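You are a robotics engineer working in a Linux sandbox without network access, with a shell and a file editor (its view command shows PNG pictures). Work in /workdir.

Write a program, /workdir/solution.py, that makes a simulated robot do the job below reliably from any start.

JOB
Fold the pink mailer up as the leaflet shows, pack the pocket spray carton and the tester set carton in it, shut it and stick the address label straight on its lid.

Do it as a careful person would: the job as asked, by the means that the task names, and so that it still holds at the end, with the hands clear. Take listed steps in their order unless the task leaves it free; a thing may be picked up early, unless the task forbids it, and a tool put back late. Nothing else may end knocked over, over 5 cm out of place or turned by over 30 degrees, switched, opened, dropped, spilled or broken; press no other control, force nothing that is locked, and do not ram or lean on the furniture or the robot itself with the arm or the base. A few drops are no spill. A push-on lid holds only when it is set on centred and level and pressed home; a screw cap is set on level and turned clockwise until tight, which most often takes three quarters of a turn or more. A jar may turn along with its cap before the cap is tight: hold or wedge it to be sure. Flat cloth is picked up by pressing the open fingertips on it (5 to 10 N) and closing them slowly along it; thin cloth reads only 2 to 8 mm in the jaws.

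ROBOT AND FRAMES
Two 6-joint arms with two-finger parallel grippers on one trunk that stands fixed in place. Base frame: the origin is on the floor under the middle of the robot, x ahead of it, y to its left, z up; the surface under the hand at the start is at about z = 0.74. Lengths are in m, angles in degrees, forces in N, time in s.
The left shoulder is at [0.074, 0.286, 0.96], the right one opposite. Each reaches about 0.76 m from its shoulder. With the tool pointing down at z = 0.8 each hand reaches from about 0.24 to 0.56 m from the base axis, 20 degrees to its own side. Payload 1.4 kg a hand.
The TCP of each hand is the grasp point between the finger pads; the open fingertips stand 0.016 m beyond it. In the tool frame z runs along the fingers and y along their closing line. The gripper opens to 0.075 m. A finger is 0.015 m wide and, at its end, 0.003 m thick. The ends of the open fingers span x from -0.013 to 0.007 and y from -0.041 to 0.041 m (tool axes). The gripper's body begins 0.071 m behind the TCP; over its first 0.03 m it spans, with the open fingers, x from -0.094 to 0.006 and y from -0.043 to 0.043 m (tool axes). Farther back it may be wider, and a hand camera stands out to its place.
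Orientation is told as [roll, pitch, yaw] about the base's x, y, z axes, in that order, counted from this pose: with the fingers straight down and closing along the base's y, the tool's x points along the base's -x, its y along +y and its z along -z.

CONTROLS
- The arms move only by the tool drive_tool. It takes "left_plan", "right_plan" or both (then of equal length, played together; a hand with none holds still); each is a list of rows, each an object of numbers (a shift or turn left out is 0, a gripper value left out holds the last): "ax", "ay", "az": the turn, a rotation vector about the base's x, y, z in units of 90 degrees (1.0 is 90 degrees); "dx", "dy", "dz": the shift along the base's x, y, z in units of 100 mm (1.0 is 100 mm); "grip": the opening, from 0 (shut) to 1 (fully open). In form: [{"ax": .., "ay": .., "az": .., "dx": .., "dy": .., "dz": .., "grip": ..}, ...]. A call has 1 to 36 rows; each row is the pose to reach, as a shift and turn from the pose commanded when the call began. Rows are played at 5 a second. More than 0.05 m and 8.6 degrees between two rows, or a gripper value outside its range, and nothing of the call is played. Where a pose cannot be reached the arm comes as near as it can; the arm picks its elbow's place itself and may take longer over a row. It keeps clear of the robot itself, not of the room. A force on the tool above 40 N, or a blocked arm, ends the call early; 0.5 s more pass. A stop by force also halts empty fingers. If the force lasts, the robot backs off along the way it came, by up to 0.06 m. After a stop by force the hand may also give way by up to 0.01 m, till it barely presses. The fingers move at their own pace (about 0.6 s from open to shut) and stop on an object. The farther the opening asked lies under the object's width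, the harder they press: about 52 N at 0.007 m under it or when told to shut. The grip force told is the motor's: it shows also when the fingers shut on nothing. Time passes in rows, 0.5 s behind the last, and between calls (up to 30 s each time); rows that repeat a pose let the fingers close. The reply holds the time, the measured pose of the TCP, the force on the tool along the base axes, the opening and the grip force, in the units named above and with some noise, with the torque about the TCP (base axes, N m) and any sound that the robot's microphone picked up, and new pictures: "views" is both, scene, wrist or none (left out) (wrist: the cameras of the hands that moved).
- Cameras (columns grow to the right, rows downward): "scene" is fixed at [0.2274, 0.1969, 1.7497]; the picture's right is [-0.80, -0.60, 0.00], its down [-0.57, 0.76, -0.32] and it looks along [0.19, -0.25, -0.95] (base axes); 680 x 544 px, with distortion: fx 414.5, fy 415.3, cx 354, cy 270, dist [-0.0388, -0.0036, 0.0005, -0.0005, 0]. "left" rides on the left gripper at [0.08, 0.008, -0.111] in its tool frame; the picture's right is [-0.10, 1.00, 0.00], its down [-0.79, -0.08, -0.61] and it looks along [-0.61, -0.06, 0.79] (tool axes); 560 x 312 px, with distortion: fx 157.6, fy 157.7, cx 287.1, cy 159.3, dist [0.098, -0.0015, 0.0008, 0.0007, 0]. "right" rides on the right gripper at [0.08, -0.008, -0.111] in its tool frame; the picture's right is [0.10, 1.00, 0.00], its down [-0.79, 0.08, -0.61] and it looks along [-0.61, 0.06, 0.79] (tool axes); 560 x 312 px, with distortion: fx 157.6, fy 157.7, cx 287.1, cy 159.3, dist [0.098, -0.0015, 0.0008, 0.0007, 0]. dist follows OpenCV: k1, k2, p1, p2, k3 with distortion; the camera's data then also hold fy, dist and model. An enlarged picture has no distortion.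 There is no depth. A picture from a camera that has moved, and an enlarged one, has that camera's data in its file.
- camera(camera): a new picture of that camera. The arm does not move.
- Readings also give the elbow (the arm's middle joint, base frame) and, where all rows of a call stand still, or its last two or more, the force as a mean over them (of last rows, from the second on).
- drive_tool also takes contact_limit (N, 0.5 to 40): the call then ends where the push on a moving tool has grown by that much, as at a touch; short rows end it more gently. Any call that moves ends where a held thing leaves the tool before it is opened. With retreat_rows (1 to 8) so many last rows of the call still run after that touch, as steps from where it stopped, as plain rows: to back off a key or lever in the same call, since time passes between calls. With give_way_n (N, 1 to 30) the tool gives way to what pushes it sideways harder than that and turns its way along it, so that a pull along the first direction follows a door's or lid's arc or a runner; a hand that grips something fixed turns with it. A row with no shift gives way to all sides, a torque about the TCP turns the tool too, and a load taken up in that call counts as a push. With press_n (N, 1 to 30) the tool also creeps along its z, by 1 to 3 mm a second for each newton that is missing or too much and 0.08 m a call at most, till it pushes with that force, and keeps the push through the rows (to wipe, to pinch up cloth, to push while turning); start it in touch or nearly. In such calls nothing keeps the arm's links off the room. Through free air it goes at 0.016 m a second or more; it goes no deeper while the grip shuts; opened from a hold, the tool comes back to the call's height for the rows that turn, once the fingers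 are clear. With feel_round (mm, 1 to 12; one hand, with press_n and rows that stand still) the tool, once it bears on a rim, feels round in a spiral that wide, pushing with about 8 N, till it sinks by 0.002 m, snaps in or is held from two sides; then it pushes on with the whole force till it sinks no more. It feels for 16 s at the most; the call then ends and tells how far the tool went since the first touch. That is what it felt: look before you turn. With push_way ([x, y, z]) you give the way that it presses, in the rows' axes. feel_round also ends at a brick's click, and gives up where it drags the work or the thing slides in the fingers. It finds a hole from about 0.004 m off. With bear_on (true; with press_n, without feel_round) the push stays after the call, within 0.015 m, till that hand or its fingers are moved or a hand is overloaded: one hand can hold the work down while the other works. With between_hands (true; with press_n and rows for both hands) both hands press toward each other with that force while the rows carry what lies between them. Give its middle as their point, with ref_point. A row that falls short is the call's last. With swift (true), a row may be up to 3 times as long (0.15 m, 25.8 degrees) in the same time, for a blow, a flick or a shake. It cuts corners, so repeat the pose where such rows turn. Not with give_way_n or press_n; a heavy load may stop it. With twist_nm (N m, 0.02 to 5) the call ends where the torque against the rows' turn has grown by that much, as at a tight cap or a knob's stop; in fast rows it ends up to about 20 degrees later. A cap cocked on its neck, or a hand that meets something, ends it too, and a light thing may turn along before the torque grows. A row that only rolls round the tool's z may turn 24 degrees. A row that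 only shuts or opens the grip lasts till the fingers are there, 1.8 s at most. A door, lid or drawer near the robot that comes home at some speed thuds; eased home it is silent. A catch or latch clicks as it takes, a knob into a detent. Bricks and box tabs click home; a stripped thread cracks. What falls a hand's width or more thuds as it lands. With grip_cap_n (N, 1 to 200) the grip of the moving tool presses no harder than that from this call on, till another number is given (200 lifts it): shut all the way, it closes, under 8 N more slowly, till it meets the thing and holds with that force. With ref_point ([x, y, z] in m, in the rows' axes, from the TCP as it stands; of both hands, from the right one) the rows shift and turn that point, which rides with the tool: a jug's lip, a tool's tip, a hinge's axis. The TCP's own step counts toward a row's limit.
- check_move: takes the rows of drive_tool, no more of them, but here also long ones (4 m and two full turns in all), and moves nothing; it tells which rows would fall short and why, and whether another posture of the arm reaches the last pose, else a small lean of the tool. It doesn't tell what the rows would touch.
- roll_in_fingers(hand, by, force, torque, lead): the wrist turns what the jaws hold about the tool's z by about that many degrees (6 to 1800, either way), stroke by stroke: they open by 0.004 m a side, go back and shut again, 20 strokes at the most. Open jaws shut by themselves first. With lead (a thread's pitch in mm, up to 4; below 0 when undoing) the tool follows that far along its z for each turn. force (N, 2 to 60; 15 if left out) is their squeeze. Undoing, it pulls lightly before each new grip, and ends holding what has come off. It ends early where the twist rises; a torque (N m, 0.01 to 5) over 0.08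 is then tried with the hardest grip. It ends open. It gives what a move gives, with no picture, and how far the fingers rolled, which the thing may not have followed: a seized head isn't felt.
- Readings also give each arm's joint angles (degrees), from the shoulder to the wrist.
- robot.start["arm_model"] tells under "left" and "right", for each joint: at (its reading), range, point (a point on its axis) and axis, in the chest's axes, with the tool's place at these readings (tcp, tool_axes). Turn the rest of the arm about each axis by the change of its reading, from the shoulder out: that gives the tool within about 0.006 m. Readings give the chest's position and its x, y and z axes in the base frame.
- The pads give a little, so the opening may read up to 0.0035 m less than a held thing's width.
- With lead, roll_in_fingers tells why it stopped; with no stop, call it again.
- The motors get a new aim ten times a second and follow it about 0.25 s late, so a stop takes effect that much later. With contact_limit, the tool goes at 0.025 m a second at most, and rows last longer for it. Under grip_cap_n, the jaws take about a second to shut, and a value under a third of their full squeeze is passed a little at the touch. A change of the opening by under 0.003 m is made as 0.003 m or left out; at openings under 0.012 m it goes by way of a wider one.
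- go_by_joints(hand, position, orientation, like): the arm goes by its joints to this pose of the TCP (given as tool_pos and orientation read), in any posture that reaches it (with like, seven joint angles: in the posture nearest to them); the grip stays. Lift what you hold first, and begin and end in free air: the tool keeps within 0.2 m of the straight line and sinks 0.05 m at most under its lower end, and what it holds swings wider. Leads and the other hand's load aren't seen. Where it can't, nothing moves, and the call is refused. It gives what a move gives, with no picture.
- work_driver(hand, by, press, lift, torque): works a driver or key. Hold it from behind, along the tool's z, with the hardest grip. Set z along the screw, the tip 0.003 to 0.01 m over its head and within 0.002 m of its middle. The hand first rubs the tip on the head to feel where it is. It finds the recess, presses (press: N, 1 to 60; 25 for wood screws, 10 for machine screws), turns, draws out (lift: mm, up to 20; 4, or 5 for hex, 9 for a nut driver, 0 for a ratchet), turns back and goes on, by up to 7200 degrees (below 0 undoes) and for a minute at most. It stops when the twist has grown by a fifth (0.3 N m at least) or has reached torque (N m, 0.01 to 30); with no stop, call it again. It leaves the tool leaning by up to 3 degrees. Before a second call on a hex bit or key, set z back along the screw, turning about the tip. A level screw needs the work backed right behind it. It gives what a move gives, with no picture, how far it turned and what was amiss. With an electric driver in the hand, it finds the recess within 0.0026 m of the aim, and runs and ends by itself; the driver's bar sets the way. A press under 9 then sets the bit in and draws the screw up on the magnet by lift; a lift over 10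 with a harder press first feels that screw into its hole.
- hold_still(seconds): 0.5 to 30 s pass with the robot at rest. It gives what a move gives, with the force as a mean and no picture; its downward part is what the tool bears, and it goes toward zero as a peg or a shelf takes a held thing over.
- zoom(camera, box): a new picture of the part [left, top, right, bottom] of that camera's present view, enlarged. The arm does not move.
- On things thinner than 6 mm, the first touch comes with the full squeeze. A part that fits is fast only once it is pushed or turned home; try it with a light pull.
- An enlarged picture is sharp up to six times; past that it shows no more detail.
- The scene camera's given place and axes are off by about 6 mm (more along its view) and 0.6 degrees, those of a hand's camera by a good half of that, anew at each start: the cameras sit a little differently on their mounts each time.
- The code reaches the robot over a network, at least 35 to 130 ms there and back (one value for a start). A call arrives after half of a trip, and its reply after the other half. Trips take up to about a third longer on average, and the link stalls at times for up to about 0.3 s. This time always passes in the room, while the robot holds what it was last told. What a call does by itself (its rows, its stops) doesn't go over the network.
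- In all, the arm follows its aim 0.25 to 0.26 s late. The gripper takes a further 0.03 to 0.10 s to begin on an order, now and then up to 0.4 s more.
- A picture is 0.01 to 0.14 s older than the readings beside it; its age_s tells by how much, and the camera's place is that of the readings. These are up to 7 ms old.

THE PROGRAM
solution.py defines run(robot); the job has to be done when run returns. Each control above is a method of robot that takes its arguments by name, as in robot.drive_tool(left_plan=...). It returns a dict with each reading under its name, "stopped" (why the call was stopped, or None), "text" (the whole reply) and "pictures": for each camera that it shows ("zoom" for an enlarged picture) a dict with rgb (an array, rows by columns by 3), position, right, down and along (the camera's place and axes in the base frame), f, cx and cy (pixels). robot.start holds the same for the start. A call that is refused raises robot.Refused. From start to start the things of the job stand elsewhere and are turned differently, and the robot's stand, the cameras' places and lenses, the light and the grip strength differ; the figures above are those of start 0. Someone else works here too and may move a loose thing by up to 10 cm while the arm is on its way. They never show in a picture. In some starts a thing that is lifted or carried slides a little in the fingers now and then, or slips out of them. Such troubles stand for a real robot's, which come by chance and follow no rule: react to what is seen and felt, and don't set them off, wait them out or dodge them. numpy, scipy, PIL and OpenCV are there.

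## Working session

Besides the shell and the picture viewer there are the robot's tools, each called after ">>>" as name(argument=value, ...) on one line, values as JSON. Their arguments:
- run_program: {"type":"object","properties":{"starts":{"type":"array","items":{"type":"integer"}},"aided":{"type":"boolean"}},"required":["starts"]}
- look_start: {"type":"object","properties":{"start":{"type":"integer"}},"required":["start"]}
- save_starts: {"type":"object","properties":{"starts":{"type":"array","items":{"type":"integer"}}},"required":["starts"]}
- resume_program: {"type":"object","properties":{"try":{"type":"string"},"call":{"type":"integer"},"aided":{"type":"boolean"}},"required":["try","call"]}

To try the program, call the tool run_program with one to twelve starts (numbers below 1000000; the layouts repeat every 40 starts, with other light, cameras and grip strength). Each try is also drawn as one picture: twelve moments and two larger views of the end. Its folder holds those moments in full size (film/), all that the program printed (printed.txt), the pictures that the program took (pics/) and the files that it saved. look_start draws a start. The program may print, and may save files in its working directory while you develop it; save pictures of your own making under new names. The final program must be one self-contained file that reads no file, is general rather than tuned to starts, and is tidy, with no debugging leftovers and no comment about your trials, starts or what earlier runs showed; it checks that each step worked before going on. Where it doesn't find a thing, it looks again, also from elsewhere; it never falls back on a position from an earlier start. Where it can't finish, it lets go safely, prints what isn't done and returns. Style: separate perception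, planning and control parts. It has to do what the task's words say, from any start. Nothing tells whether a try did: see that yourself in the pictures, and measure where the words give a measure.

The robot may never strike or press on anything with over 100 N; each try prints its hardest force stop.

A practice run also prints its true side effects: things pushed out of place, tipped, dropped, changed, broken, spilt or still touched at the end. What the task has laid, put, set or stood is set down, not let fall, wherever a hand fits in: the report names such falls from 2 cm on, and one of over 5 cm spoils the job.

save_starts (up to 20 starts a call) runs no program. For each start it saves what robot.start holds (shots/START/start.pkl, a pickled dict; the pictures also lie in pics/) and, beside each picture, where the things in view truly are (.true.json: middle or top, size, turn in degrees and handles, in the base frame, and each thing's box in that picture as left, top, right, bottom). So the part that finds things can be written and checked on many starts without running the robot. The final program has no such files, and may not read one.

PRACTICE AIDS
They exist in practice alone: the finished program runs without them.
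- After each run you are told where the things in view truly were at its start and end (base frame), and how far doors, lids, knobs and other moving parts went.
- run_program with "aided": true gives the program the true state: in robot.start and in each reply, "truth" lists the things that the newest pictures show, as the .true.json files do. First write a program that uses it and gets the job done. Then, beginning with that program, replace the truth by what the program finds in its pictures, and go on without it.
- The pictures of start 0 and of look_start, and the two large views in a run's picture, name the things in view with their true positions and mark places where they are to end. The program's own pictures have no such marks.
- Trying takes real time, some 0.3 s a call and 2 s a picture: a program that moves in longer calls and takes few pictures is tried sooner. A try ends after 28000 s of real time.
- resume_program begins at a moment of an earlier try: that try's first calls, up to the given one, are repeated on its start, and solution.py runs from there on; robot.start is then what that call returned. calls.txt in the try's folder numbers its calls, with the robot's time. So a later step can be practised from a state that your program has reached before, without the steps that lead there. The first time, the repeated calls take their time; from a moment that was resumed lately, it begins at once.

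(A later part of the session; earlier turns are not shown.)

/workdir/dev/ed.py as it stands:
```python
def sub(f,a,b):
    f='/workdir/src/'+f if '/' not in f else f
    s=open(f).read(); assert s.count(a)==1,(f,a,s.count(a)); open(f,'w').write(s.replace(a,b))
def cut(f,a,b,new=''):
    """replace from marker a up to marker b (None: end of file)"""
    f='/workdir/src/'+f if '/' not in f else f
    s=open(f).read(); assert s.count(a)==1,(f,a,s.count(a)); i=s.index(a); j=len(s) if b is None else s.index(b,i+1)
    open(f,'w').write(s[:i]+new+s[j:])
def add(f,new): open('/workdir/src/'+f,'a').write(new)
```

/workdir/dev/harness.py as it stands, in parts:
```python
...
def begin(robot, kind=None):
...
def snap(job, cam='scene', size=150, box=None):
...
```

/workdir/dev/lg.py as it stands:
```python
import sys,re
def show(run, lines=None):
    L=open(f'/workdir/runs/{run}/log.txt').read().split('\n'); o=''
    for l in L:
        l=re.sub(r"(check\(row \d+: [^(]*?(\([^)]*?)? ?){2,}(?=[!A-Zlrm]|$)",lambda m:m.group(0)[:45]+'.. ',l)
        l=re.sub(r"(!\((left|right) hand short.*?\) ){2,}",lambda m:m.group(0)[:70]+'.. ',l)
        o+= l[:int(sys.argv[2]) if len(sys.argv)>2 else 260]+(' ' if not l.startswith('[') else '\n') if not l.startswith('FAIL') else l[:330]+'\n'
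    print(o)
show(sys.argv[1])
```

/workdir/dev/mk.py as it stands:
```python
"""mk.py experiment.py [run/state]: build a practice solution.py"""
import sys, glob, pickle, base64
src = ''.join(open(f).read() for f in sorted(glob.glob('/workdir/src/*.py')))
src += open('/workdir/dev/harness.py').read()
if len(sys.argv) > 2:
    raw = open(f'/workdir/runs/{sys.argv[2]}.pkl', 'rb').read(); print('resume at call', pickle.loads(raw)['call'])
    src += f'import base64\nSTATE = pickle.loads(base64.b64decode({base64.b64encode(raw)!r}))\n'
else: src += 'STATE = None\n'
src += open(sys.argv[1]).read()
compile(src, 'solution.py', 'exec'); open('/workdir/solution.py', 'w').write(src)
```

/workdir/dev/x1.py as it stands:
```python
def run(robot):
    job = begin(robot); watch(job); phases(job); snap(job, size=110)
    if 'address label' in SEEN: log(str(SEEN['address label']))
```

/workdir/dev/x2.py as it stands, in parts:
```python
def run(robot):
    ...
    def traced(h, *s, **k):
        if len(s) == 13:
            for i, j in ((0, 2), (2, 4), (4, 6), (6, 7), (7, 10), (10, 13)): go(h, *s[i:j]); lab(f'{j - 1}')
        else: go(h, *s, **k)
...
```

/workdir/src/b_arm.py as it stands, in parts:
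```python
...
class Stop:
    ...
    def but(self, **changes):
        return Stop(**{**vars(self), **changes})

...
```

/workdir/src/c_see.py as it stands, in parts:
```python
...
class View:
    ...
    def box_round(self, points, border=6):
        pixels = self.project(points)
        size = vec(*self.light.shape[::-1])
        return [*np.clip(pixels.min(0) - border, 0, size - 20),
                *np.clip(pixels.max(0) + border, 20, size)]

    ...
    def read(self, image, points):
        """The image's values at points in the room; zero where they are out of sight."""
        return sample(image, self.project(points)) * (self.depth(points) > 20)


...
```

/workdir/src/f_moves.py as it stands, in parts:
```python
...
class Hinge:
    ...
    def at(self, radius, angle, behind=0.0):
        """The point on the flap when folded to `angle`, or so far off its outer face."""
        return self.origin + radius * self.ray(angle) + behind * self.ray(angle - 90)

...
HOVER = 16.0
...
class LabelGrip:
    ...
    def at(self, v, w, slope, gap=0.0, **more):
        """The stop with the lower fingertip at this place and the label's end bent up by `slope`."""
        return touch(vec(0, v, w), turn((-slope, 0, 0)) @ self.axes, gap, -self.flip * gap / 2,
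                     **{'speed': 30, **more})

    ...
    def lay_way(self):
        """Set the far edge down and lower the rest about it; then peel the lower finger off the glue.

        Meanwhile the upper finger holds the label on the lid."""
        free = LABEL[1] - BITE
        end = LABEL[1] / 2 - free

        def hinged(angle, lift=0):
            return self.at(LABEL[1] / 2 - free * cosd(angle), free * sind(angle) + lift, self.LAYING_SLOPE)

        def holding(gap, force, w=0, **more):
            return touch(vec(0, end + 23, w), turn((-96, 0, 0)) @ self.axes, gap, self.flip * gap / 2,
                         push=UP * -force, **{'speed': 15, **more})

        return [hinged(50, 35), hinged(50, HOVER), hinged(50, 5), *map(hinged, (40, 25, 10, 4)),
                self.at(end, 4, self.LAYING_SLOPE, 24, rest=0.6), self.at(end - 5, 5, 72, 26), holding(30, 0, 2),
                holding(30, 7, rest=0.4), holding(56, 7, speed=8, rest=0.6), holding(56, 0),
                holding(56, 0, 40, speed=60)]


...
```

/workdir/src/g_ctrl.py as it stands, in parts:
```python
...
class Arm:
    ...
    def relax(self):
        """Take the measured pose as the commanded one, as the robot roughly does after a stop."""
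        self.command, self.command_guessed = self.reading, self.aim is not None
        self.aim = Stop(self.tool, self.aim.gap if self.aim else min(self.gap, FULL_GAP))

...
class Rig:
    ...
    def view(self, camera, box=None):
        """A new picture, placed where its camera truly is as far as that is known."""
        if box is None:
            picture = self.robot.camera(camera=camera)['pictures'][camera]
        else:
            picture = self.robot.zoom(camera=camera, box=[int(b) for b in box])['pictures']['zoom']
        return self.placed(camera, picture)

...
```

>>> resume_program(try="160_start23", call=469, aided=true)

```text
start 23: the program ran to its end; ended at 1001 s after 28 calls; force stops 0; side effects: none; picture: runs/174_start23/film.png
truly, at the start (base frame, m): pink mailer middle [0.5, -0.052, 0.741], turned 18.0 degrees; pocket spray carton middle [0.458, 0.268, 0.749], turned 168.0 degrees; pink mailer inside top [0.499, -0.048, 0.742], turned 18.0 degrees; tester set carton middle [0.602, 0.285, 0.748], turned -173.0 degrees; address label middle [0.43, -0.359, 0.815], turned -106.0 degrees; pink mailer left inner wall middle [0.329, -0.107, 0.741], turned to -0.0 degrees (shut 90.0, open 0.0); pink mailer left wall top middle [0.359, -0.097, 0.741], turned to -0.0 degrees (shut 90.0, open 0.0); pink mailer left outer wall middle [0.389, -0.087, 0.741], turned to -0.0 degrees (shut 90.0, open 0.0); pink mailer left front ear middle [0.423, -0.159, 0.741], turned to -0.0 degrees (shut 90.0, open 0.0); pink mailer left back ear middle [0.375, -0.009, 0.741], turned to 0.0 degrees (shut 90.0, open 0.0); pink mailer left lid wing middle [0.357, 0.071, 0.741], turned to 0.0 degrees (shut 90.0, open 0.0); pink mailer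 front wall middle [0.525, -0.128, 0.741], turned to 0.0 degrees (shut 90.0, open 0.0); pink mailer back wall middle [0.475, 0.025, 0.741], turned to -0.0 degrees (shut 90.0, open 0.0); pink mailer tuck flap middle [0.428, 0.172, 0.741], turned to -0.0 degrees (shut 90.0, open 0.0); pink mailer lid middle [0.451, 0.1, 0.741], turned to -0.0 degrees (shut 90.0, open 0.0); label feeder middle [0.471, -0.371, 0.777], turned -106.0 degrees
truly, at the end (base frame, m): pink mailer middle [0.383, 0.0, 0.741], turned -92.0 degrees; pocket spray carton middle [0.398, 0.001, 0.751], turned 88.0 degrees; pink mailer inside top [0.387, -0.001, 0.742], turned -92.0 degrees; address label middle [0.388, -0.022, 0.801], turned -92.0 degrees; pink mailer lid middle [0.383, 0.0, 0.798], turned to 91.5 degrees (shut 90.0, open 0.0); pink mailer right wall top middle [0.381, -0.085, 0.8], turned to 93.9 degrees (shut 90.0, open 0.0); pink mailer tuck flap middle [0.334, 0.001, 0.769], turned to 88.0 degrees (shut 90.0, open 0.0); pink mailer front wall middle [0.331, 0.001, 0.77], turned to 89.4 degrees (shut 90.0, open 0.0); pink mailer right lid wing middle [0.381, -0.073, 0.776], turned to 101.9 degrees (shut 90.0, open 0.0); pink mailer right inner wall middle [0.381, -0.082, 0.771], turned to 85.3 degrees (shut 90.0, open 0.0); pink mailer back wall middle [0.434, -0.002, 0.771], turned to 91.0 degrees (shut 90.0, open 0.0); pink mailer right front ear middle [0.351, -0.084, 0.769], turned to 89.4 degrees (shut 90.0, open 0.0); pink mailer right outer wall middle [0.38, -0.088, 0.771], turned to 89.6 degrees (shut 90.0, open 0.0); pink mailer right back ear middle [0.409, -0.086, 0.769], turned to 89.5 degrees (shut 90.0, open 0.0); pink mailer left wall top middle [0.385, 0.084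, 0.8], turned to 83.3 degrees (shut 90.0, open 0.0); pink mailer left lid wing middle [0.386, 0.073, 0.776], turned to 99.1 degrees (shut 90.0, open 0.0)
truly, parts that move: pink mailer left inner wall turns from 90 (shut) to 0 (open) degrees: -0 at the start, -0.1 to 109.9 on the way, 95.9 at the end; pink mailer left wall top turns from 90 (shut) to 0 (open) degrees: -0 at the start, -0.1 to 83.7 on the way, 83.3 at the end; pink mailer left outer wall turns from 90 (shut) to 0 (open) degrees: -0 at the start, -0 to 89.9 on the way, 89.6 at the end; pink mailer left front ear turns from 90 (shut) to 0 (open) degrees: -0 at the start, -18.4 to 139.1 on the way, 89.4 at the end; pink mailer left back ear turns from 90 (shut) to 0 (open) degrees: 0 at the start, -7.6 to 136.4 on the way, 89.5 at the end; pink mailer left lid wing turns from 90 (shut) to 0 (open) degrees: 0 at the start, 0 to 167.1 on the way, 99.1 at the end; pink mailer front wall turns from 90 (shut) to 0 (open) degrees: 0 at the start, 0 to 144.3 on the way, 89.4 at the end; pink mailer back wall turns from 90 (shut) to 0 (open) degrees: -0 at the start, -0.2 to 139.8 on the way, 91 at the end
hover: r[18 1 128] lag[2 0 -3] F[0 0 -1] g0 box[-1 3 0]y-0 
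   label [ 19.5  11.1 113. ] 52 [0.822, 0.885] -91.0
[ 20.   17.4 107.6]
found [ 19.   11.  115.8] 51
shift [-0.3  8.   0. ]
1: r[18 8 116] lag[2 1 -2] F[0 1 -1] g0 box[-1 3 0]y-0 
   label [ 18.4  17.1 102. ] 52 [0.811, 0.873] -91.0
3: r[18 -6 90] lag[2 -2 -3] F[0 -1 0] g0 box[-1 3 0]y-0 
   label [20.5 11.1 84. ] 35 [0.801, 0.848] -91.0
5: r[17 -12 68] lag[2 -2 -4] F[0 0 -1] g0 box[-1 3 0]y-0 
   label [19.5  9.1 73. ] 7 [0.801, 0.825] -91.0
6: r[19 -7 72] lag[1 2 0] F[0 1 -1] g24 box[-1 -4 0]y-1 
   label [20.6  5.1 70. ] 5 [0.8, 0.821] -92.0
9: r[19 -7 62] lag[0 1 0] F[0 0 -7] g30 box[-1 -4 0]y-1 
   label [20.5 11.1 72. ] 3 [0.798, 0.825] -92.0
12: r[21 -19 102] lag[-2 0 1] F[0 0 0] g56 box[-1 -1 0]y-1 
   label [20.6  4.1 61. ] 3 [0.798, 0.803] -92.0
lay_label
```

```bash
cd /workdir && sed -i 's/for i, j in ((0, 2), (2, 4), (4, 6), (6, 7), (7, 10), (10, 13))/for i, j in ((0, 6), (6, 13))/' dev/x2.py && python dev/mk.py dev/x2.py 160_start23/s23; sed -n '/^46[89]/,/^480/p' runs/160_start23/calls.txt | tr '\n' ';'; grep -c "" runs/160_start23/calls.txt; diff <(sed -n '/^class LabelGrip/,/^def on_lid/p' runs/160_start23/solution.py) <(sed -n '/^class LabelGrip/,/^def on_lid/p' src/f_moves.py) && echo same
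```

```text
resume at call 469
468 970.0 s drive_tool;469 970.1 s camera;470 970.5 s check_move;471 974.1 s drive_tool;472 974.2 s camera;473 976.2 s drive_tool;474 976.3 s zoom;475 985.0 s drive_tool;476 988.9 s drive_tool;477 989.2 s check_move;478 992.9 s drive_tool;479 993.0 s camera;480 994.1 s check_move;496
same
```

>>> resume_program(try="160_start23", call=469, aided=true)

```text
start 23: the program ran to its end; ended at 997 s after 17 calls; force stops 0; side effects: none; picture: runs/175_start23/film.png
truly, at the start (base frame, m): pink mailer middle [0.5, -0.052, 0.741], turned 18.0 degrees; pocket spray carton middle [0.458, 0.268, 0.749], turned 168.0 degrees; pink mailer inside top [0.499, -0.048, 0.742], turned 18.0 degrees; tester set carton middle [0.602, 0.285, 0.748], turned -173.0 degrees; address label middle [0.43, -0.359, 0.815], turned -106.0 degrees; pink mailer left inner wall middle [0.329, -0.107, 0.741], turned to -0.0 degrees (shut 90.0, open 0.0); pink mailer left wall top middle [0.359, -0.097, 0.741], turned to -0.0 degrees (shut 90.0, open 0.0); pink mailer left outer wall middle [0.389, -0.087, 0.741], turned to -0.0 degrees (shut 90.0, open 0.0); pink mailer left front ear middle [0.423, -0.159, 0.741], turned to -0.0 degrees (shut 90.0, open 0.0); pink mailer left back ear middle [0.375, -0.009, 0.741], turned to 0.0 degrees (shut 90.0, open 0.0); pink mailer left lid wing middle [0.357, 0.071, 0.741], turned to 0.0 degrees (shut 90.0, open 0.0); pink mailer front wall middle [0.525, -0.128, 0.741], turned to 0.0 degrees (shut 90.0, open 0.0); pink mailer back wall middle [0.475, 0.025, 0.741], turned to -0.0 degrees (shut 90.0, open 0.0); pink mailer tuck flap middle [0.428, 0.172, 0.741], turned to -0.0 degrees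 (shut 90.0, open 0.0); pink mailer lid middle [0.451, 0.1, 0.741], turned to -0.0 degrees (shut 90.0, open 0.0); label feeder middle [0.471, -0.371, 0.777], turned -106.0 degrees
truly, at the end (base frame, m): pink mailer middle [0.388, -0.001, 0.741], turned -91.0 degrees; address label middle [0.386, -0.021, 0.8], turned -91.0 degrees; pink mailer lid middle [0.388, -0.001, 0.798], turned to 91.5 degrees (shut 90.0, open 0.0); pink mailer right wall top middle [0.386, -0.085, 0.8], turned to 93.9 degrees (shut 90.0, open 0.0); pink mailer front wall middle [0.336, 0.001, 0.77], turned to 89.4 degrees (shut 90.0, open 0.0); pink mailer right lid wing middle [0.387, -0.073, 0.776], turned to 101.9 degrees (shut 90.0, open 0.0); pink mailer right inner wall middle [0.386, -0.082, 0.771], turned to 85.3 degrees (shut 90.0, open 0.0); pink mailer right front ear middle [0.357, -0.084, 0.769], turned to 89.4 degrees (shut 90.0, open 0.0); pink mailer right outer wall middle [0.386, -0.088, 0.771], turned to 89.6 degrees (shut 90.0, open 0.0); pink mailer back wall middle [0.439, -0.002, 0.771], turned to 91.0 degrees (shut 90.0, open 0.0); pink mailer left wall top middle [0.39, 0.084, 0.8], turned to 83.3 degrees (shut 90.0, open 0.0); pink mailer left lid wing middle [0.39, 0.073, 0.776], turned to 99.1 degrees (shut 90.0, open 0.0); pink mailer left inner wall middle [0.39, 0.081, 0.772], turned to 95.9 degrees (shut 90.0, open 0.0); pink mailer left outer wall middle [0.39, 0.087, 0.771], turned to 89.6 degrees (shut 90.0, open 0.0); label feeder middle [0.471, -0.371, 0.777], turned -106.0 degrees
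truly, parts that move: pink mailer left inner wall turns from 90 (shut) to 0 (open) degrees: -0 at the start, -0 to 95.9 on the way, 95.9 at the end; pink mailer left wall top turns from 90 (shut) to 0 (open) degrees: -0 at the start, -0 to 83.3 on the way, 83.3 at the end; pink mailer left outer wall turns from 90 (shut) to 0 (open) degrees: -0 at the start, -0 to 89.6 on the way, 89.6 at the end; pink mailer left front ear turns from 90 (shut) to 0 (open) degrees: -0 at the start, -0 to -0 on the way, -0 at the end; pink mailer left back ear turns from 90 (shut) to 0 (open) degrees: 0 at the start, 0 to 0 on the way, 0 at the end; pink mailer left lid wing turns from 90 (shut) to 0 (open) degrees: 0 at the start, 0 to 99.2 on the way, 99.1 at the end; pink mailer front wall turns from 90 (shut) to 0 (open) degrees: 0 at the start, 0 to 89.4 on the way, 89.4 at the end; pink mailer back wall turns from 90 (shut) to 0 (open) degrees: -0 at the start, -0 to 91 on the way, 91 at the end
hover: r[18 1 128] lag[2 0 -3] F[0 0 -1] g0 box[-1 3 0]y-0 
   label [ 19.5  12.1 114. ] 52 [0.823, 0.885] -91.0
[ 20.   17.4 107.6]
found [ 19.2  11.9 114.7] 53
shift [-0.6  7.1  0. ]
5: r[17 -15 66] lag[2 1 -1] F[0 0 0] g0 box[-1 3 0]y-0 
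   label [19.6  6.1 71. ] 7 [0.799, 0.823] -91.0
12: r[21 -21 98] lag[-1 1 5] F[0 0 1] g56 box[0 4 0]y-0 
   label [19.7  2.1 60. ] 3 [0.798, 0.802] -91.0
lay_label
```

```bash
cd /workdir && ls runs/160_start23/pics | tail -14 | tr '\n' ' '; ls runs/175_start23/pics | tr '\n' ' '; cat dev/mont.py
```

```text
510_right.json 510_right.png 513_right.json 513_right.png 520_right.json 520_right.png 525_left.json 525_left.png 526_right.json 526_right.png 527_scene.json 527_scene.png 528_zoom.json 528_zoom.png 522_right.json 522_right.png 524_scene.json 524_scene.png 527_right.json 527_right.png 529_right.json 529_right.png 530_scene.json 530_scene.png 531_zoom.json 531_zoom.png 532_zoom.json 532_zoom.png 534_right.json 534_right.png 535_scene.json 535_scene.png 538_right.json 538_right.png 539_scene.json 539_scene.png import sys,glob
from PIL import Image,ImageDraw
cols=int(sys.argv[1]); W=int(sys.argv[2]); fs=sys.argv[3:]
ims=[Image.open(f).convert('RGB') for f in fs]
ims=[i.resize((W,int(i.height*W/i.width)),Image.LANCZOS) for i in ims]
rows=[ims[i:i+cols] for i in range(0,len(ims),cols)]
M=Image.new('RGB',(W*cols,sum(max(i.height for i in r) for r in rows)));y=0;k=0
for r in rows:
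    for j,i in enumerate(r):
        M.paste(i,(j*W,y)); ImageDraw.Draw(M).text((j*W+3,y+3),fs[k].split('/')[-1][:-4],fill=(255,255,0)); k+=1
    y+=max(i.height for i in r)
M.save('/tmp/m.png'); print(M.size)
```

```bash
cd /workdir && ls runs/160_start23/pics/*zoom.png | tail -3; ls runs/160_start23/pics/*png | tail -12 | xargs -n1 basename | tr '\n' ' '; python dev/mont.py 2 400 $(ls runs/160_start23/pics/*zoom.png | tail -2 | head -1) runs/175_start23/hover.png
```

```text
runs/160_start23/pics/187_zoom.png
runs/160_start23/pics/505_zoom.png
runs/160_start23/pics/528_zoom.png
495_right.png 498_right.png 500_right.png 503_right.png 505_zoom.png 510_right.png 513_right.png 520_right.png 525_left.png 526_right.png 527_scene.png 528_zoom.png (800, 320)
```

View /tmp/m.png

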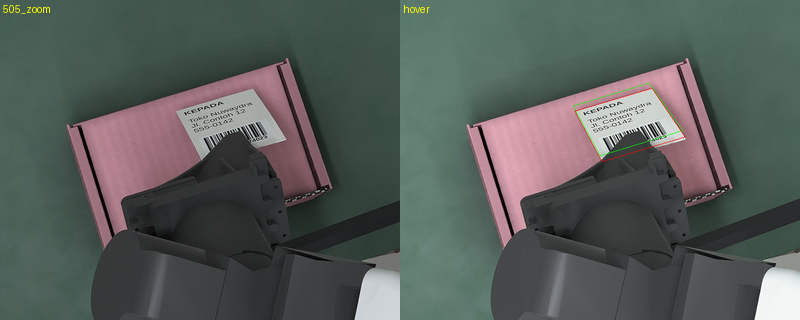

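```bash
cd /workdir && cat > /tmp/e.py <<'EOF'
exec(open('/workdir/dev/ed.py').read())
sub('f_moves.py', """        return [hinged(50, 35), hinged(50, HOVER), hinged(50, 5), *map(hinged, (40, 25, 10, 4)),
                self.at(end, 4, self.LAYING_SLOPE, 24, rest=0.6), self.at(end - 5, 5, 72, 26), holding(30, 0, 2),
""", """        return [hinged(50, 35), hinged(50, HOVER), hinged(50, 3).but(rest=0.4), *map(hinged, (40, 25, 10)),
                hinged(4).but(rest=0.6), self.at(end + 1, 4, self.LAYING_SLOPE, 24, speed=8, rest=0.4),
                self.at(end - 4, 5, 72, 26), holding(30, 0, 2),
""")
EOF
python /tmp/e.py; sed -i 's/for i, j in ((0, 6), (6, 13))/for i, j in ((0, 13),)/' dev/x2.py && python dev/mk.py dev/x2.py 160_start23/s23
```

```text
resume at call 469
```

>>> resume_program(try="160_start23", call=469, aided=true)

```text
start 23: the program ran to its end; ended at 996 s after 14 calls; force stops 0; side effects: none; picture: runs/176_start23/film.png
truly, at the start (base frame, m): pink mailer middle [0.5, -0.052, 0.741], turned 18.0 degrees; pocket spray carton middle [0.458, 0.268, 0.749], turned 168.0 degrees; pink mailer inside top [0.499, -0.048, 0.742], turned 18.0 degrees; tester set carton middle [0.602, 0.285, 0.748], turned -173.0 degrees; address label middle [0.43, -0.359, 0.815], turned -106.0 degrees; pink mailer left inner wall middle [0.329, -0.107, 0.741], turned to -0.0 degrees (shut 90.0, open 0.0); pink mailer left wall top middle [0.359, -0.097, 0.741], turned to -0.0 degrees (shut 90.0, open 0.0); pink mailer left outer wall middle [0.389, -0.087, 0.741], turned to -0.0 degrees (shut 90.0, open 0.0); pink mailer left front ear middle [0.423, -0.159, 0.741], turned to -0.0 degrees (shut 90.0, open 0.0); pink mailer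 left back ear middle [0.375, -0.009, 0.741], turned to 0.0 degrees (shut 90.0, open 0.0); pink mailer left lid wing middle [0.357, 0.071, 0.741], turned to 0.0 degrees (shut 90.0, open 0.0); pink mailer front wall middle [0.525, -0.128, 0.741], turned to 0.0 degrees (shut 90.0, open 0.0); pink mailer back wall middle [0.475, 0.025, 0.741], turned to -0.0 degrees (shut 90.0, open 0.0); pink mailer tuck flap middle [0.428, 0.172, 0.741], turned to -0.0 degrees (shut 90.0, open 0.0); pink mailer lid middle [0.451, 0.1, 0.741], turned to -0.0 degrees (shut 90.0, open 0.0); label feeder middle [0.471, -0.371, 0.777], turned -106.0 degrees
truly, at the end (base frame, m): pink mailer middle [0.39, 0.0, 0.741], turned -92.0 degrees; address label middle [0.392, -0.02, 0.8], turned -92.0 degrees; pink mailer lid middle [0.39, 0.0, 0.798], turned to 91.5 degrees (shut 90.0, open 0.0); pink mailer right wall top middle [0.387, -0.084, 0.8], turned to 93.9 degrees (shut 90.0, open 0.0); pink mailer front wall middle [0.339, 0.002, 0.77], turned to 89.4 degrees (shut 90.0, open 0.0); pink mailer right lid wing middle [0.388, -0.073, 0.776], turned to 101.9 degrees (shut 90.0, open 0.0); pink mailer right inner wall middle [0.387, -0.081, 0.771], turned to 85.4 degrees (shut 90.0, open 0.0); pink mailer right front ear middle [0.358, -0.083, 0.769], turned to 89.4 degrees (shut 90.0, open 0.0); pink mailer right outer wall middle [0.387, -0.087, 0.771], turned to 89.6 degrees (shut 90.0, open 0.0); pink mailer back wall middle [0.441, -0.001, 0.771], turned to 91.0 degrees (shut 90.0, open 0.0); pink mailer left wall top middle [0.393, 0.085, 0.8], turned to 83.3 degrees (shut 90.0, open 0.0); pink mailer left lid wing middle [0.393, 0.074, 0.776], turned to 99.2 degrees (shut 90.0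, open 0.0); pink mailer left inner wall middle [0.393, 0.081, 0.772], turned to 95.9 degrees (shut 90.0, open 0.0); pink mailer left outer wall middle [0.393, 0.087, 0.771], turned to 89.6 degrees (shut 90.0, open 0.0); label feeder middle [0.471, -0.371, 0.777], turned -106.0 degrees
truly, parts that move: pink mailer left inner wall turns from 90 (shut) to 0 (open) degrees: -0 at the start, -0 to 95.9 on the way, 95.9 at the end; pink mailer left wall top turns from 90 (shut) to 0 (open) degrees: -0 at the start, -0 to 83.3 on the way, 83.3 at the end; pink mailer left outer wall turns from 90 (shut) to 0 (open) degrees: -0 at the start, -0 to 89.6 on the way, 89.6 at the end; pink mailer left front ear turns from 90 (shut) to 0 (open) degrees: -0 at the start, -0 to -0 on the way, -0 at the end; pink mailer left back ear turns from 90 (shut) to 0 (open) degrees: 0 at the start, 0 to 0 on the way, 0 at the end; pink mailer left lid wing turns from 90 (shut) to 0 (open) degrees: 0 at the start, 0 to 99.2 on the way, 99.2 at the end; pink mailer front wall turns from 90 (shut) to 0 (open) degrees: 0 at the start, 0 to 89.4 on the way, 89.4 at the end; pink mailer back wall turns from 90 (shut) to 0 (open) degrees: -0 at the start, -0 to 91 on the way, 91 at the end
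hover: r[17 1 128] lag[3 0 -3] F[1 0 -1] g0 box[-1 3 0]y-0 
   label [ 19.5  12.1 114. ] 52 [0.822, 0.885] -91.0
[ 20.   17.4 107.6]
found [ 19.1  12.2 114.3] 52
shift [-0.5  6.8  0. ]
12: r[21 -22 98] lag[-2 1 5] F[0 0 2] g56 box[-1 6 0]y-1 
   label [18.6  8.1 60. ] 3 [0.798, 0.801] -92.0
lay_label
```

```bash
cd /workdir && python dev/mk.py dev/x1.py
```

```text
(no output)
```

>>> run_program(starts=[21,60,65,46,50,61], aided=true)

```text
start 21: the program ran to its end; ended at 1242 s after 595 calls; force stops 0; side effects: none; picture: runs/177_start21/film.png
truly, at the start (base frame, m): pink mailer middle [0.244, 0.033, 0.741], turned -56.0 degrees; pocket spray carton middle [0.308, 0.349, 0.749], turned 0.0 degrees; pink mailer inside top [0.248, 0.035, 0.742], turned -56.0 degrees; tester set carton middle [0.421, 0.337, 0.748], turned 63.0 degrees; address label middle [0.414, -0.254, 0.815], turned -63.0 degrees; pink mailer right outer wall middle [0.309, -0.064, 0.741], turned to -0.0 degrees (shut 90.0, open 0.0); pink mailer right front ear middle [0.238, -0.099, 0.741], turned to -0.0 degrees (shut 90.0, open 0.0); pink mailer right wall top middle [0.327, -0.09, 0.741], turned to -0.0 degrees (shut 90.0, open 0.0); pink mailer right inner wall middle [0.345, -0.116, 0.741], turned to -0.0 degrees (shut 90.0, open 0.0); pink mailer right back ear middle [0.369, -0.011, 0.741], turned to 0.0 degrees (shut 90.0, open 0.0); pink mailer front wall middle [0.178, -0.012, 0.741], turned to 0.0 degrees (shut 90.0, open 0.0); pink mailer back wall middle [0.311, 0.078, 0.741], turned to -0.0 degrees (shut 90.0, open 0.0); pink mailer left lid wing middle [0.323, 0.204, 0.741], turned to 0.0 degrees (shut 90.0, open 0.0); pink mailer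 right lid wing middle [0.433, 0.04, 0.741], turned to 0.0 degrees (shut 90.0, open 0.0); pink mailer left back ear middle [0.251, 0.166, 0.741], turned to 0.0 degrees (shut 90.0, open 0.0); pink mailer lid middle [0.377, 0.122, 0.741], turned to -0.0 degrees (shut 90.0, open 0.0)
truly, at the end (base frame, m): pink mailer middle [0.381, -0.004, 0.741], turned -95.0 degrees; address label middle [0.383, -0.024, 0.799], turned -95.0 degrees; label feeder middle [0.453, -0.234, 0.777], turned -63.0 degrees; pink mailer right wall top middle [0.373, -0.088, 0.8], turned to 90.5 degrees (shut 90.0, open 0.0); pink mailer right outer wall middle [0.373, -0.091, 0.771], turned to 89.5 degrees (shut 90.0, open 0.0); pink mailer right front ear middle [0.344, -0.085, 0.769], turned to 89.4 degrees (shut 90.0, open 0.0); pink mailer right inner wall middle [0.373, -0.085, 0.771], turned to 88.8 degrees (shut 90.0, open 0.0); pink mailer right lid wing middle [0.375, -0.078, 0.776], turned to 98.8 degrees (shut 90.0, open 0.0)
truly, parts that move: pink mailer right outer wall turns from 90 (shut) to 0 (open) degrees: -0 at the start, -0.1 to 90.4 on the way, 89.5 at the end; pink mailer right front ear turns from 90 (shut) to 0 (open) degrees: -0 at the start, -10.7 to 140.9 on the way, 89.4 at the end; pink mailer right wall top turns from 90 (shut) to 0 (open) degrees: -0 at the start, -0.6 to 90.9 on the way, 90.5 at the end; pink mailer right inner wall turns from 90 (shut) to 0 (open) degrees: -0 at the start, -0 to 109.9 on the way, 88.8 at the end; pink mailer right back ear turns from 90 (shut) to 0 (open) degrees: 0 at the start, -4.6 to 145.9 on the way, 89.4 at the end; pink mailer front wall turns from 90 (shut) to 0 (open) degrees: 0 at the start, 0 to 141.3 on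 the way, 89.4 at the end; pink mailer back wall turns from 90 (shut) to 0 (open) degrees: -0 at the start, -0.2 to 138.3 on the way, 91 at the end; pink mailer left lid wing turns from 90 (shut) to 0 (open) degrees: 0 at the start, 0 to 165.8 on the way, 98.2 at the end
FAIL pack tester: the tester carton slipped from the fingers l<-2,-2,-0> te<1,-0,-1> !!STOP@425(stopped in row 1 (left hand): the held thing left the tool; the comman) 
END t=1241 i-95 t-85 sp(1,12,0)z11 te(2,2,0)z29 la(20,4,0)z59

start 60: the program ran to its end; ended at 1262 s after 627 calls; force stops 0; side effects: none; picture: runs/177_start60/film.png
truly, at the start (base frame, m): pink mailer middle [0.364, -0.098, 0.741], turned -79.0 degrees; pocket spray carton middle [0.269, 0.249, 0.749], turned -125.0 degrees; pink mailer inside top [0.368, -0.098, 0.742], turned -79.0 degrees; tester set carton middle [0.389, 0.21, 0.748], turned -13.0 degrees; address label middle [0.468, -0.338, 0.815], turned -81.0 degrees; pink mailer left inner wall middle [0.331, 0.078, 0.741], turned to -0.0 degrees (shut 90.0, open 0.0); pink mailer left wall top middle [0.337, 0.048, 0.741], turned to -0.0 degrees (shut 90.0, open 0.0); pink mailer left front ear middle [0.267, -0.008, 0.741], turned to -0.0 degrees (shut 90.0, open 0.0); pink mailer left outer wall middle [0.342, 0.016, 0.741], turned to -0.0 degrees (shut 90.0, open 0.0); pink mailer front wall middle [0.285, -0.113, 0.741], turned to 0.0 degrees (shut 90.0, open 0.0); pink mailer right front ear middle [0.306, -0.218, 0.741], turned to -0.0 degrees (shut 90.0, open 0.0); pink mailer right outer wall middle [0.385, -0.213, 0.741], turned to -0.0 degrees (shut 90.0, open 0.0); pink mailer right wall top middle [0.391, -0.244, 0.741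], turned to -0.0 degrees (shut 90.0, open 0.0); pink mailer left back ear middle [0.422, 0.021, 0.741], turned to 0.0 degrees (shut 90.0, open 0.0); pink mailer back wall middle [0.443, -0.084, 0.741], turned to -0.0 degrees (shut 90.0, open 0.0); pink mailer right back ear middle [0.461, -0.189, 0.741], turned to 0.0 degrees (shut 90.0, open 0.0)
truly, at the end (base frame, m): pink mailer middle [0.41, 0.011, 0.741], turned -90.0 degrees; address label middle [0.416, -0.008, 0.799], turned -90.0 degrees; label feeder middle [0.51, -0.331, 0.777], turned -81.0 degrees
truly, parts that move: pink mailer left inner wall turns from 90 (shut) to 0 (open) degrees: -0 at the start, -0 to 111 on the way, 95.3 at the end; pink mailer left wall top turns from 90 (shut) to 0 (open) degrees: -0 at the start, -0.1 to 95.3 on the way, 84 at the end; pink mailer left front ear turns from 90 (shut) to 0 (open) degrees: -0 at the start, -14.3 to 139.4 on the way, 89.4 at the end; pink mailer left outer wall turns from 90 (shut) to 0 (open) degrees: -0 at the start, -0 to 90.4 on the way, 89.6 at the end; pink mailer front wall turns from 90 (shut) to 0 (open) degrees: 0 at the start, 0 to 143.1 on the way, 89.4 at the end; pink mailer right front ear turns from 90 (shut) to 0 (open) degrees: -0 at the start, -14.3 to 136.4 on the way, 89.4 at the end; pink mailer right outer wall turns from 90 (shut) to 0 (open) degrees: -0 at the start, -0 to 90.4 on the way, 89.6 at the end; pink mailer right wall top turns from 90 (shut) to 0 (open) degrees: -0 at the start, -0 to 95.3 on the way, 95.1 at the end
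FAIL fold_ears l: a front ear does not stay in l<-1,-1,0> m<-2,-1,0 fe-75/82> fe-=82
FAIL pack spray: the spray carton slipped from the fingers l<-4,-1,0> sp<-2,-4,-0> !!STOP@407(stopped in row 3 (left hand): the held thing left the tool; the comman) 
FAIL pack spray: the spray carton slipped from the fingers CLEAR@410(the spray carton slipped from the fingers) l<-3,-1,0> sp<-2,-3,-0> !!STOP@429(stopped in row 3 (left hand): the held thing left the tool; the comman) 
END t=1261 i+84 i-95 t+95 t-84 sp(-6,10,180)z11 te(-7,8,1)z29 la(19,6,-0)z59

start 65: the program ran to its end; ended at 1138 s after 563 calls; force stops 0; side effects: none; picture: runs/177_start65/film.png
truly, at the start (base frame, m): pink mailer middle [0.483, -0.034, 0.741], turned 9.0 degrees; pocket spray carton middle [0.401, 0.292, 0.749], turned 49.0 degrees; pink mailer inside top [0.482, -0.03, 0.742], turned 9.0 degrees; tester set carton middle [0.622, 0.24, 0.748], turned 25.0 degrees; address label middle [0.377, -0.313, 0.815], turned -82.0 degrees; pink mailer left lid wing middle [0.361, 0.109, 0.741], turned to 0.0 degrees (shut 90.0, open 0.0); pink mailer left inner wall middle [0.305, -0.062, 0.741], turned to -0.0 degrees (shut 90.0, open 0.0); pink mailer left front ear middle [0.39, -0.128, 0.741], turned to -0.0 degrees (shut 90.0, open 0.0); pink mailer left wall top middle [0.336, -0.057, 0.741], turned to -0.0 degrees (shut 90.0, open 0.0); pink mailer left back ear middle [0.366, 0.028, 0.741], turned to 0.0 degrees (shut 90.0, open 0.0); pink mailer left outer wall middle [0.368, -0.052, 0.741], turned to -0.0 degrees (shut 90.0, open 0.0); pink mailer lid middle [0.458, 0.124, 0.741], turned to -0.0 degrees (shut 90.0, open 0.0); pink mailer tuck flap middle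 [0.447, 0.199, 0.741], turned to -0.0 degrees (shut 90.0, open 0.0); label feeder middle [0.419, -0.307, 0.777], turned -82.0 degrees; pink mailer back wall middle [0.471, 0.046, 0.741], turned to -0.0 degrees (shut 90.0, open 0.0); pink mailer front wall middle [0.495, -0.113, 0.741], turned to 0.0 degrees (shut 90.0, open 0.0)
truly, at the end (base frame, m): pink mailer middle [0.409, 0.0, 0.741], turned -91.0 degrees; address label middle [0.411, -0.024, 0.799], turned -91.0 degrees; label feeder middle [0.419, -0.307, 0.777], turned -82.0 degrees; pink mailer left wall top middle [0.411, 0.084, 0.8], turned to 83.9 degrees (shut 90.0, open 0.0); pink mailer right wall top middle [0.406, -0.085, 0.8], turned to 93.9 degrees (shut 90.0, open 0.0)
truly, parts that move: pink mailer left lid wing turns from 90 (shut) to 0 (open) degrees: 0 at the start, -0.2 to 172 on the way, 102.1 at the end; pink mailer left inner wall turns from 90 (shut) to 0 (open) degrees: -0 at the start, -0 to 111 on the way, 95.4 at the end; pink mailer left front ear turns from 90 (shut) to 0 (open) degrees: -0 at the start, -10.7 to 140.3 on the way, 89.4 at the end; pink mailer left wall top turns from 90 (shut) to 0 (open) degrees: -0 at the start, -0 to 87.4 on the way, 83.9 at the end; pink mailer left back ear turns from 90 (shut) to 0 (open) degrees: 0 at the start, -3.3 to 150 on the way, 89.5 at the end; pink mailer left outer wall turns from 90 (shut) to 0 (open) degrees: -0 at the start, -0 to 89.9 on the way, 89.6 at the end; pink mailer lid turns from 90 (shut) to 0 (open) degrees: -0 at the start, -13.4 to 91.5 on the way, 91.4 at the end; pink mailer tuck flap turns from 90 (shut) to 0 (open) degrees: -0 at the start, -2.9 to 114.8 on the way, 88.1 at the end
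END t=1138 i+85 i-95 t-84 sp(7,11,-5)z11 te(-2,11,-0)z29 la(24,2,-0)z59

start 46: the program ran to its end; ended at 1255 s after 603 calls; force stops 0; side effects: none; picture: runs/177_start46/film.png
truly, at the start (base frame, m): pink mailer middle [0.34, 0.003, 0.741], turned -76.0 degrees; pocket spray carton middle [0.274, 0.252, 0.749], turned 51.0 degrees; pink mailer inside top [0.344, 0.003, 0.743], turned -76.0 degrees; tester set carton middle [0.448, 0.224, 0.748], turned 3.0 degrees; address label middle [0.449, -0.347, 0.815], turned -73.0 degrees; pink mailer left wall top middle [0.305, 0.147, 0.741], turned to 0.0 degrees (shut 90.0, open 0.0); pink mailer left outer wall middle [0.312, 0.116, 0.741], turned to -0.0 degrees (shut 90.0, open 0.0); pink mailer right inner wall middle [0.383, -0.172, 0.741], turned to -0.0 degrees (shut 90.0, open 0.0); pink mailer right wall top middle [0.376, -0.142, 0.741], turned to -0.0 degrees (shut 90.0, open 0.0); pink mailer left inner wall middle [0.297, 0.177, 0.741], turned to 0.0 degrees (shut 90.0, open 0.0); pink mailer right outer wall middle [0.368, -0.111, 0.741], turned to 0.0 degrees (shut 90.0, open 0.0); pink mailer right front ear middle [0.289, -0.12, 0.741], turned to 0.0 degrees (shut 90.0, open 0.0); pink mailer left front ear middle [0.238, 0.087, 0.741], turned to -0.0 degrees (shut 90.0, open 0.0); pink mailer left back ear middle [0.392, 0.125, 0.741], turned to 0.0 degrees (shut 90.0, open 0.0); pink mailer right back ear middle [0.442, -0.082, 0.741], turned to 0.0 degrees (shut 90.0, open 0.0); pink mailer front wall middle [0.262, -0.017, 0.741], turned to 0.0 degrees (shut 90.0, open 0.0)
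truly, at the end (base frame, m): pink mailer middle [0.374, -0.042, 0.741], turned -95.0 degrees; address label middle [0.373, -0.065, 0.799], turned -96.0 degrees; label feeder middle [0.49, -0.335, 0.777], turned -73.0 degrees; pink mailer right wall top middle [0.367, -0.126, 0.799], turned to 95.2 degrees (shut 90.0, open 0.0); pink mailer right outer wall middle [0.366, -0.129, 0.771], turned to 89.6 degrees (shut 90.0, open 0.0); pink mailer right inner wall middle [0.367, -0.123, 0.771], turned to 84.0 degrees (shut 90.0, open 0.0); pink mailer right lid wing middle [0.368, -0.117, 0.776], turned to 94.3 degrees (shut 90.0, open 0.0)
truly, parts that move: pink mailer left wall top turns from 90 (shut) to 0 (open) degrees: 0 at the start, 0 to 94.8 on the way, 93.7 at the end; pink mailer left outer wall turns from 90 (shut) to 0 (open) degrees: -0 at the start, -0 to 90.4 on the way, 89.5 at the end; pink mailer right inner wall turns from 90 (shut) to 0 (open) degrees: -0 at the start, -0.1 to 109.5 on the way, 84 at the end; pink mailer right wall top turns from 90 (shut) to 0 (open) degrees: -0 at the start, -0 to 95.5 on the way, 95.2 at the end; pink mailer left inner wall turns from 90 (shut) to 0 (open) degrees: 0 at the start, 0 to 109.3 on the way, 85.6 at the end; pink mailer right outer wall turns from 90 (shut) to 0 (open) degrees: 0 at the start, 0 to 90.3 on the way, 89.6 at the end; pink mailer right front ear turns from 90 (shut) to 0 (open) degrees: 0 at the start, -12 to 143.6 on the way, 89.4 at the end; pink mailer left front ear turns from 90 (shut) to 0 (open) degrees: -0 at the start, -12 to 138.2 on the way, 89.4 at the end
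FAIL fold_ears r: a front ear does not stay in l<-3,-2,1> r<-0,-3,1> m<-0,-3,1 fe+75/84> F=89 fe+=84
END t=1255 i+84 i-86 t+95 sp(-5,16,5)z11 te(-5,13,4)z29 la(23,1,-1)z59

start 50: the program ran to its end; ended at 1179 s after 556 calls; force stops 0; side effects: none; picture: runs/177_start50/film.png
truly, at the start (base frame, m): pink mailer middle [0.519, 0.053, 0.741], turned 161.0 degrees; pocket spray carton middle [0.397, 0.32, 0.749], turned -111.0 degrees; tester set carton middle [0.558, 0.33, 0.748], turned -47.0 degrees; address label middle [0.433, -0.325, 0.815], turned -90.0 degrees; pink mailer right lid wing middle [0.374, -0.067, 0.741], turned to 0.0 degrees (shut 90.0, open 0.0); pink mailer right back ear middle [0.393, 0.013, 0.741], turned to 0.0 degrees (shut 90.0, open 0.0); pink mailer tuck flap middle [0.443, -0.17, 0.741], turned to -0.0 degrees (shut 90.0, open 0.0); pink mailer lid middle [0.467, -0.098, 0.741], turned to -0.0 degrees (shut 90.0, open 0.0); pink mailer right inner wall middle [0.349, 0.111, 0.741], turned to -0.0 degrees (shut 90.0, open 0.0); pink mailer right wall top middle [0.378, 0.101, 0.741], turned to -0.0 degrees (shut 90.0, open 0.0); pink mailer right front ear middle [0.444, 0.162, 0.741], turned to -0.0 degrees (shut 90.0, open 0.0); pink mailer back wall middle [0.493, -0.023, 0.741], turned to -0.0 degrees (shut 90.0, open 0.0); pink mailer right outer wall middle [0.409, 0.091, 0.741], turned to -0.0 degrees (shut 90.0, open 0.0); pink mailer left lid wing middle [0.56, -0.131, 0.741], turned to 0.0 degrees (shut 90.0, open 0.0); label feeder middle [0.476, -0.325, 0.777], turned -90.0 degrees; pink mailer front wall middle [0.545, 0.129, 0.741], turned to 0.0 degrees (shut 90.0, open 0.0)
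truly, at the end (base frame, m): pink mailer middle [0.401, -0.006, 0.741], turned -92.0 degrees; address label middle [0.404, -0.031, 0.799], turned -92.0 degrees; label feeder middle [0.476, -0.325, 0.777], turned -90.0 degrees; pink mailer right wall top middle [0.398, -0.091, 0.799], turned to 95.3 degrees (shut 90.0, open 0.0); pink mailer right front ear middle [0.369, -0.09, 0.769], turned to 89.4 degrees (shut 90.0, open 0.0); pink mailer right outer wall middle [0.398, -0.093, 0.771], turned to 89.6 degrees (shut 90.0, open 0.0)
truly, parts that move: pink mailer right lid wing turns from 90 (shut) to 0 (open) degrees: 0 at the start, 0 to 161.6 on the way, 95.7 at the end; pink mailer right back ear turns from 90 (shut) to 0 (open) degrees: 0 at the start, -5.3 to 146.9 on the way, 89.5 at the end; pink mailer tuck flap turns from 90 (shut) to 0 (open) degrees: -0 at the start, -2.4 to 115.1 on the way, 88.1 at the end; pink mailer lid turns from 90 (shut) to 0 (open) degrees: -0 at the start, -13.7 to 91.5 on the way, 91.5 at the end; pink mailer right inner wall turns from 90 (shut) to 0 (open) degrees: -0 at the start, -0 to 109.6 on the way, 83.9 at the end; pink mailer right wall top turns from 90 (shut) to 0 (open) degrees: -0 at the start, -0.3 to 95.6 on the way, 95.3 at the end; pink mailer right front ear turns from 90 (shut) to 0 (open) degrees: -0 at the start, -12.1 to 140.9 on the way, 89.4 at the end; pink mailer back wall turns from 90 (shut) to 0 (open) degrees: -0 at the start, -0.1 to 138.6 on the way, 91 at the end
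END t=1178 i+84 i-94 t+95 t-85 sp(1,15,-177)z11 te(-2,4,3)z29 la(25,4,-0)z59

start 61: the program ran to its end; ended at 1232 s after 594 calls; force stops 1, the hardest at 41 N; side effects: none; picture: runs/177_start61/film.png
truly, at the start (base frame, m): pink mailer middle [0.244, 0.033, 0.741], turned -56.0 degrees; pocket spray carton middle [0.308, 0.349, 0.749], turned 0.0 degrees; pink mailer inside top [0.248, 0.035, 0.742], turned -56.0 degrees; tester set carton middle [0.421, 0.337, 0.748], turned 63.0 degrees; address label middle [0.414, -0.254, 0.815], turned -63.0 degrees; pink mailer right outer wall middle [0.309, -0.064, 0.741], turned to -0.0 degrees (shut 90.0, open 0.0); pink mailer right wall top middle [0.327, -0.09, 0.741], turned to -0.0 degrees (shut 90.0, open 0.0); pink mailer right front ear middle [0.238, -0.099, 0.741], turned to -0.0 degrees (shut 90.0, open 0.0); pink mailer right back ear middle [0.369, -0.012, 0.741], turned to 0.0 degrees (shut 90.0, open 0.0); pink mailer front wall middle [0.178, -0.012, 0.741], turned to 0.0 degrees (shut 90.0, open 0.0); pink mailer back wall middle [0.311, 0.078, 0.741], turned to -0.0 degrees (shut 90.0, open 0.0); pink mailer right inner wall middle [0.345, -0.116, 0.741], turned to -0.0 degrees (shut 90.0, open 0.0); pink mailer left lid wing middle [0.323, 0.204, 0.741], turned to 0.0 degrees (shut 90.0, open 0.0); pink mailer left back ear middle [0.251, 0.165, 0.741], turned to 0.0 degrees (shut 90.0, open 0.0); pink mailer right lid wing middle [0.433, 0.04, 0.741], turned to 0.0 degrees (shut 90.0, open 0.0); pink mailer lid middle [0.377, 0.122, 0.741], turned to -0.0 degrees (shut 90.0, open 0.0)
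truly, at the end (base frame, m): pink mailer middle [0.409, 0.027, 0.741], turned -88.0 degrees; address label middle [0.417, 0.006, 0.799], turned -87.0 degrees; label feeder middle [0.452, -0.235, 0.777], turned -63.0 degrees; pink mailer left wall top middle [0.406, 0.111, 0.8], turned to 85.0 degrees (shut 90.0, open 0.0); pink mailer left front ear middle [0.377, 0.11, 0.769], turned to 89.4 degrees (shut 90.0, open 0.0)
truly, parts that move: pink mailer right outer wall turns from 90 (shut) to 0 (open) degrees: -0 at the start, -0.1 to 90.3 on the way, 89.5 at the end; pink mailer right wall top turns from 90 (shut) to 0 (open) degrees: -0 at the start, -0 to 90.1 on the way, 89.8 at the end; pink mailer right front ear turns from 90 (shut) to 0 (open) degrees: -0 at the start, -7.9 to 138.3 on the way, 89.4 at the end; pink mailer right back ear turns from 90 (shut) to 0 (open) degrees: 0 at the start, -2.3 to 157.8 on the way, 89.5 at the end; pink mailer front wall turns from 90 (shut) to 0 (open) degrees: 0 at the start, 0 to 140 on the way, 89.3 at the end; pink mailer back wall turns from 90 (shut) to 0 (open) degrees: -0 at the start, -0.2 to 136.8 on the way, 91.1 at the end; pink mailer right inner wall turns from 90 (shut) to 0 (open) degrees: -0 at the start, -0.1 to 110.6 on the way, 89.5 at the end; pink mailer left lid wing turns from 90 (shut) to 0 (open) degrees: 0 at the start, 0 to 169 on the way, 100.2 at the end
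END t=1231 i-94 t-85 sp(-4,14,-1)z11 te(-6,12,0)z29 la(21,7,1)z59
```

```bash
cd /workdir && python dev/lg.py 177_start60 300 | grep -A4 "lock_side_wall l"; sed -n '402,411p;426,431p' runs/177_start60/calls.txt | tr '\n' ';'; echo; python dev/lg.py 177_start21 300 | grep -A3 "pack spray"; sed -n '420,428p' runs/177_start21/calls.txt | tr '\n' ';'; grep -n "^CARTONS" src/a_base.py; grep -h "slipped" runs/1[3-7]*/log.txt | grep FAIL | cut -c1-170; python dev/lg.py 177_start61 250 | head -3
```

```text
lock_side_wall l  [s15 391]
FAIL pack spray: the spray carton slipped from the fingers l<-4,-1,0> sp<-2,-4,-0> !!STOP@407(stopped in row 3 (left hand): the held thing left the tool; the comman) 
FAIL pack spray: the spray carton slipped from the fingers CLEAR@410(the spray carton slipped from the fingers) l<-3,-1,0> sp<-2,-3,-0> !!STOP@429(stopped in row 3 (left hand): the held thing left the tool; the comman) 
pack spray CLEAR@432(the spray carton slipped from the fingers) l<-3,-1,0> sp<-2,-3,-0> sp<1,-0,0>  [s16 461]
pack tester l<-4,-0,0> te<2,5,0> MOVED te<1,3,0> te<1,1,1>  [s17 491]
402 811.5 s check_move;403 813.9 s drive_tool;404 814.0 s camera;405 815.8 s drive_tool;406 819.4 s drive_tool;407 821.0 s drive_tool;408 821.9 s drive_tool;409 823.5 s drive_tool;410 825.1 s drive_tool;411 825.1 s zoom;426 840.0 s camera;427 841.9 s drive_tool;428 845.2 s drive_tool;429 846.9 s drive_tool;430 847.6 s drive_tool;431 849.2 s drive_tool;
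pack spray l<-2,-2,0> sp<1,-1,1> sp<-1,-1,0> L=3 [s16 410]
FAIL pack tester: the tester carton slipped from the fingers l<-2,-2,-0> te<1,-0,-1> !!STOP@425(stopped in row 1 (left hand): the held thing left the tool; the comman) 
pack tester CLEAR@431(the tester carton slipped from the fingers) l<-1,-3,-0> te<0,-0,-1> te<-0,-1,1>  [s17 459]
bring r tuck(370,-17,-97) r<4,-2,-0> MOVED r<5,-1,-0> T=-2 [s18 479]
420 841.1 s camera;421 842.9 s drive_tool;422 845.9 s drive_tool;423 847.1 s drive_tool;424 848.2 s check_move;425 849.8 s drive_tool;426 858.1 s drive_tool;427 863.1 s drive_tool;428 863.9 s go_by_joints;190:CARTONS = {'spray': vec(95, 52, 18), 'tester': vec(82, 46, 17)}
FAIL put_aside spray: the spray carton slipped from the fingers la<5,-6,-0> sp<-1,-1,-0> te<-0,-1,-0> la<5,-6,-0> sp<-0,4,-1> MOVED sp<-2,3,-1> !!STOP@49(stopped in row 5
FAIL pack spray: the spray carton slipped from the fingers l<-1,-1,-0> sp<-0,2,-1> sp<-1,1,0> MOVED l<18,3,7> MOVED !!STOP@388(stopped in row 26 (left hand): the held thi
FAIL pack tester: the tester carton slipped from the fingers l<-2,-2,-0> te<1,-0,-1> !!STOP@425(stopped in row 1 (left hand): the held thing left the tool; the comman) 
FAIL pack spray: the spray carton slipped from the fingers l<-4,-1,0> sp<-2,-4,-0> !!STOP@407(stopped in row 3 (left hand): the held thing left the tool; the comman) 
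FAIL pack spray: the spray carton slipped from the fingers CLEAR@410(the spray carton slipped from the fingers) l<-3,-1,0> sp<-2,-3,-0> !!STOP@429(stopped in row 3 (left 
calibrate  put_aside tester la<11,-5,-0> sp<-2,1,-1> te<1,2,0> la<11,-5,-0> te<-0,2,0> MOVED te<0,3,0> te<-0,-0,-0>  lay_out_blank(435,47,8) !!STOP@66(stopped in row 7 (right hand): the force on the tool passed its limit )  calibrate  [s3 151]
raise_back_wall r<-1,-3,0> l<-1,1,-0> m<-1,-0,0 B80/79> B=79 L=4 [s4 183]
raise_front_wall l<0,-0,0> r<-1,-2,-0> m<-1,-0,-0 fe+-11/-1 F85/83> B=75 F=83 [s5 223]
```

```bash
cd /workdir && cat > dev/x2.py <<'EOF'
def run(robot):
    job = begin(robot); a = job.rig['left']; a.relax(); a.command = a.reading
    r = robot.hold_still(seconds=0.5); print(r['left_finger_gap'], r['left_grip_force'], r['left_contact_force'], a.tip, SEEN['pocket spray carton'], LAST['gauge'][:3, 3])
    snap(job, 'left', box=(180, 80, 400, 230))
    v = job.rig.view('scene', job.scene.box_round(a.tip + np.array([(-90, -90, 0), (90, 90, 0), (-90, 90, 60), (90, -90, 60)]))); cv2.imwrite('z.png', v.rgb[..., ::-1])
EOF
python dev/mk.py dev/x2.py 177_start60/s15
```

```text
resume at call 391
```

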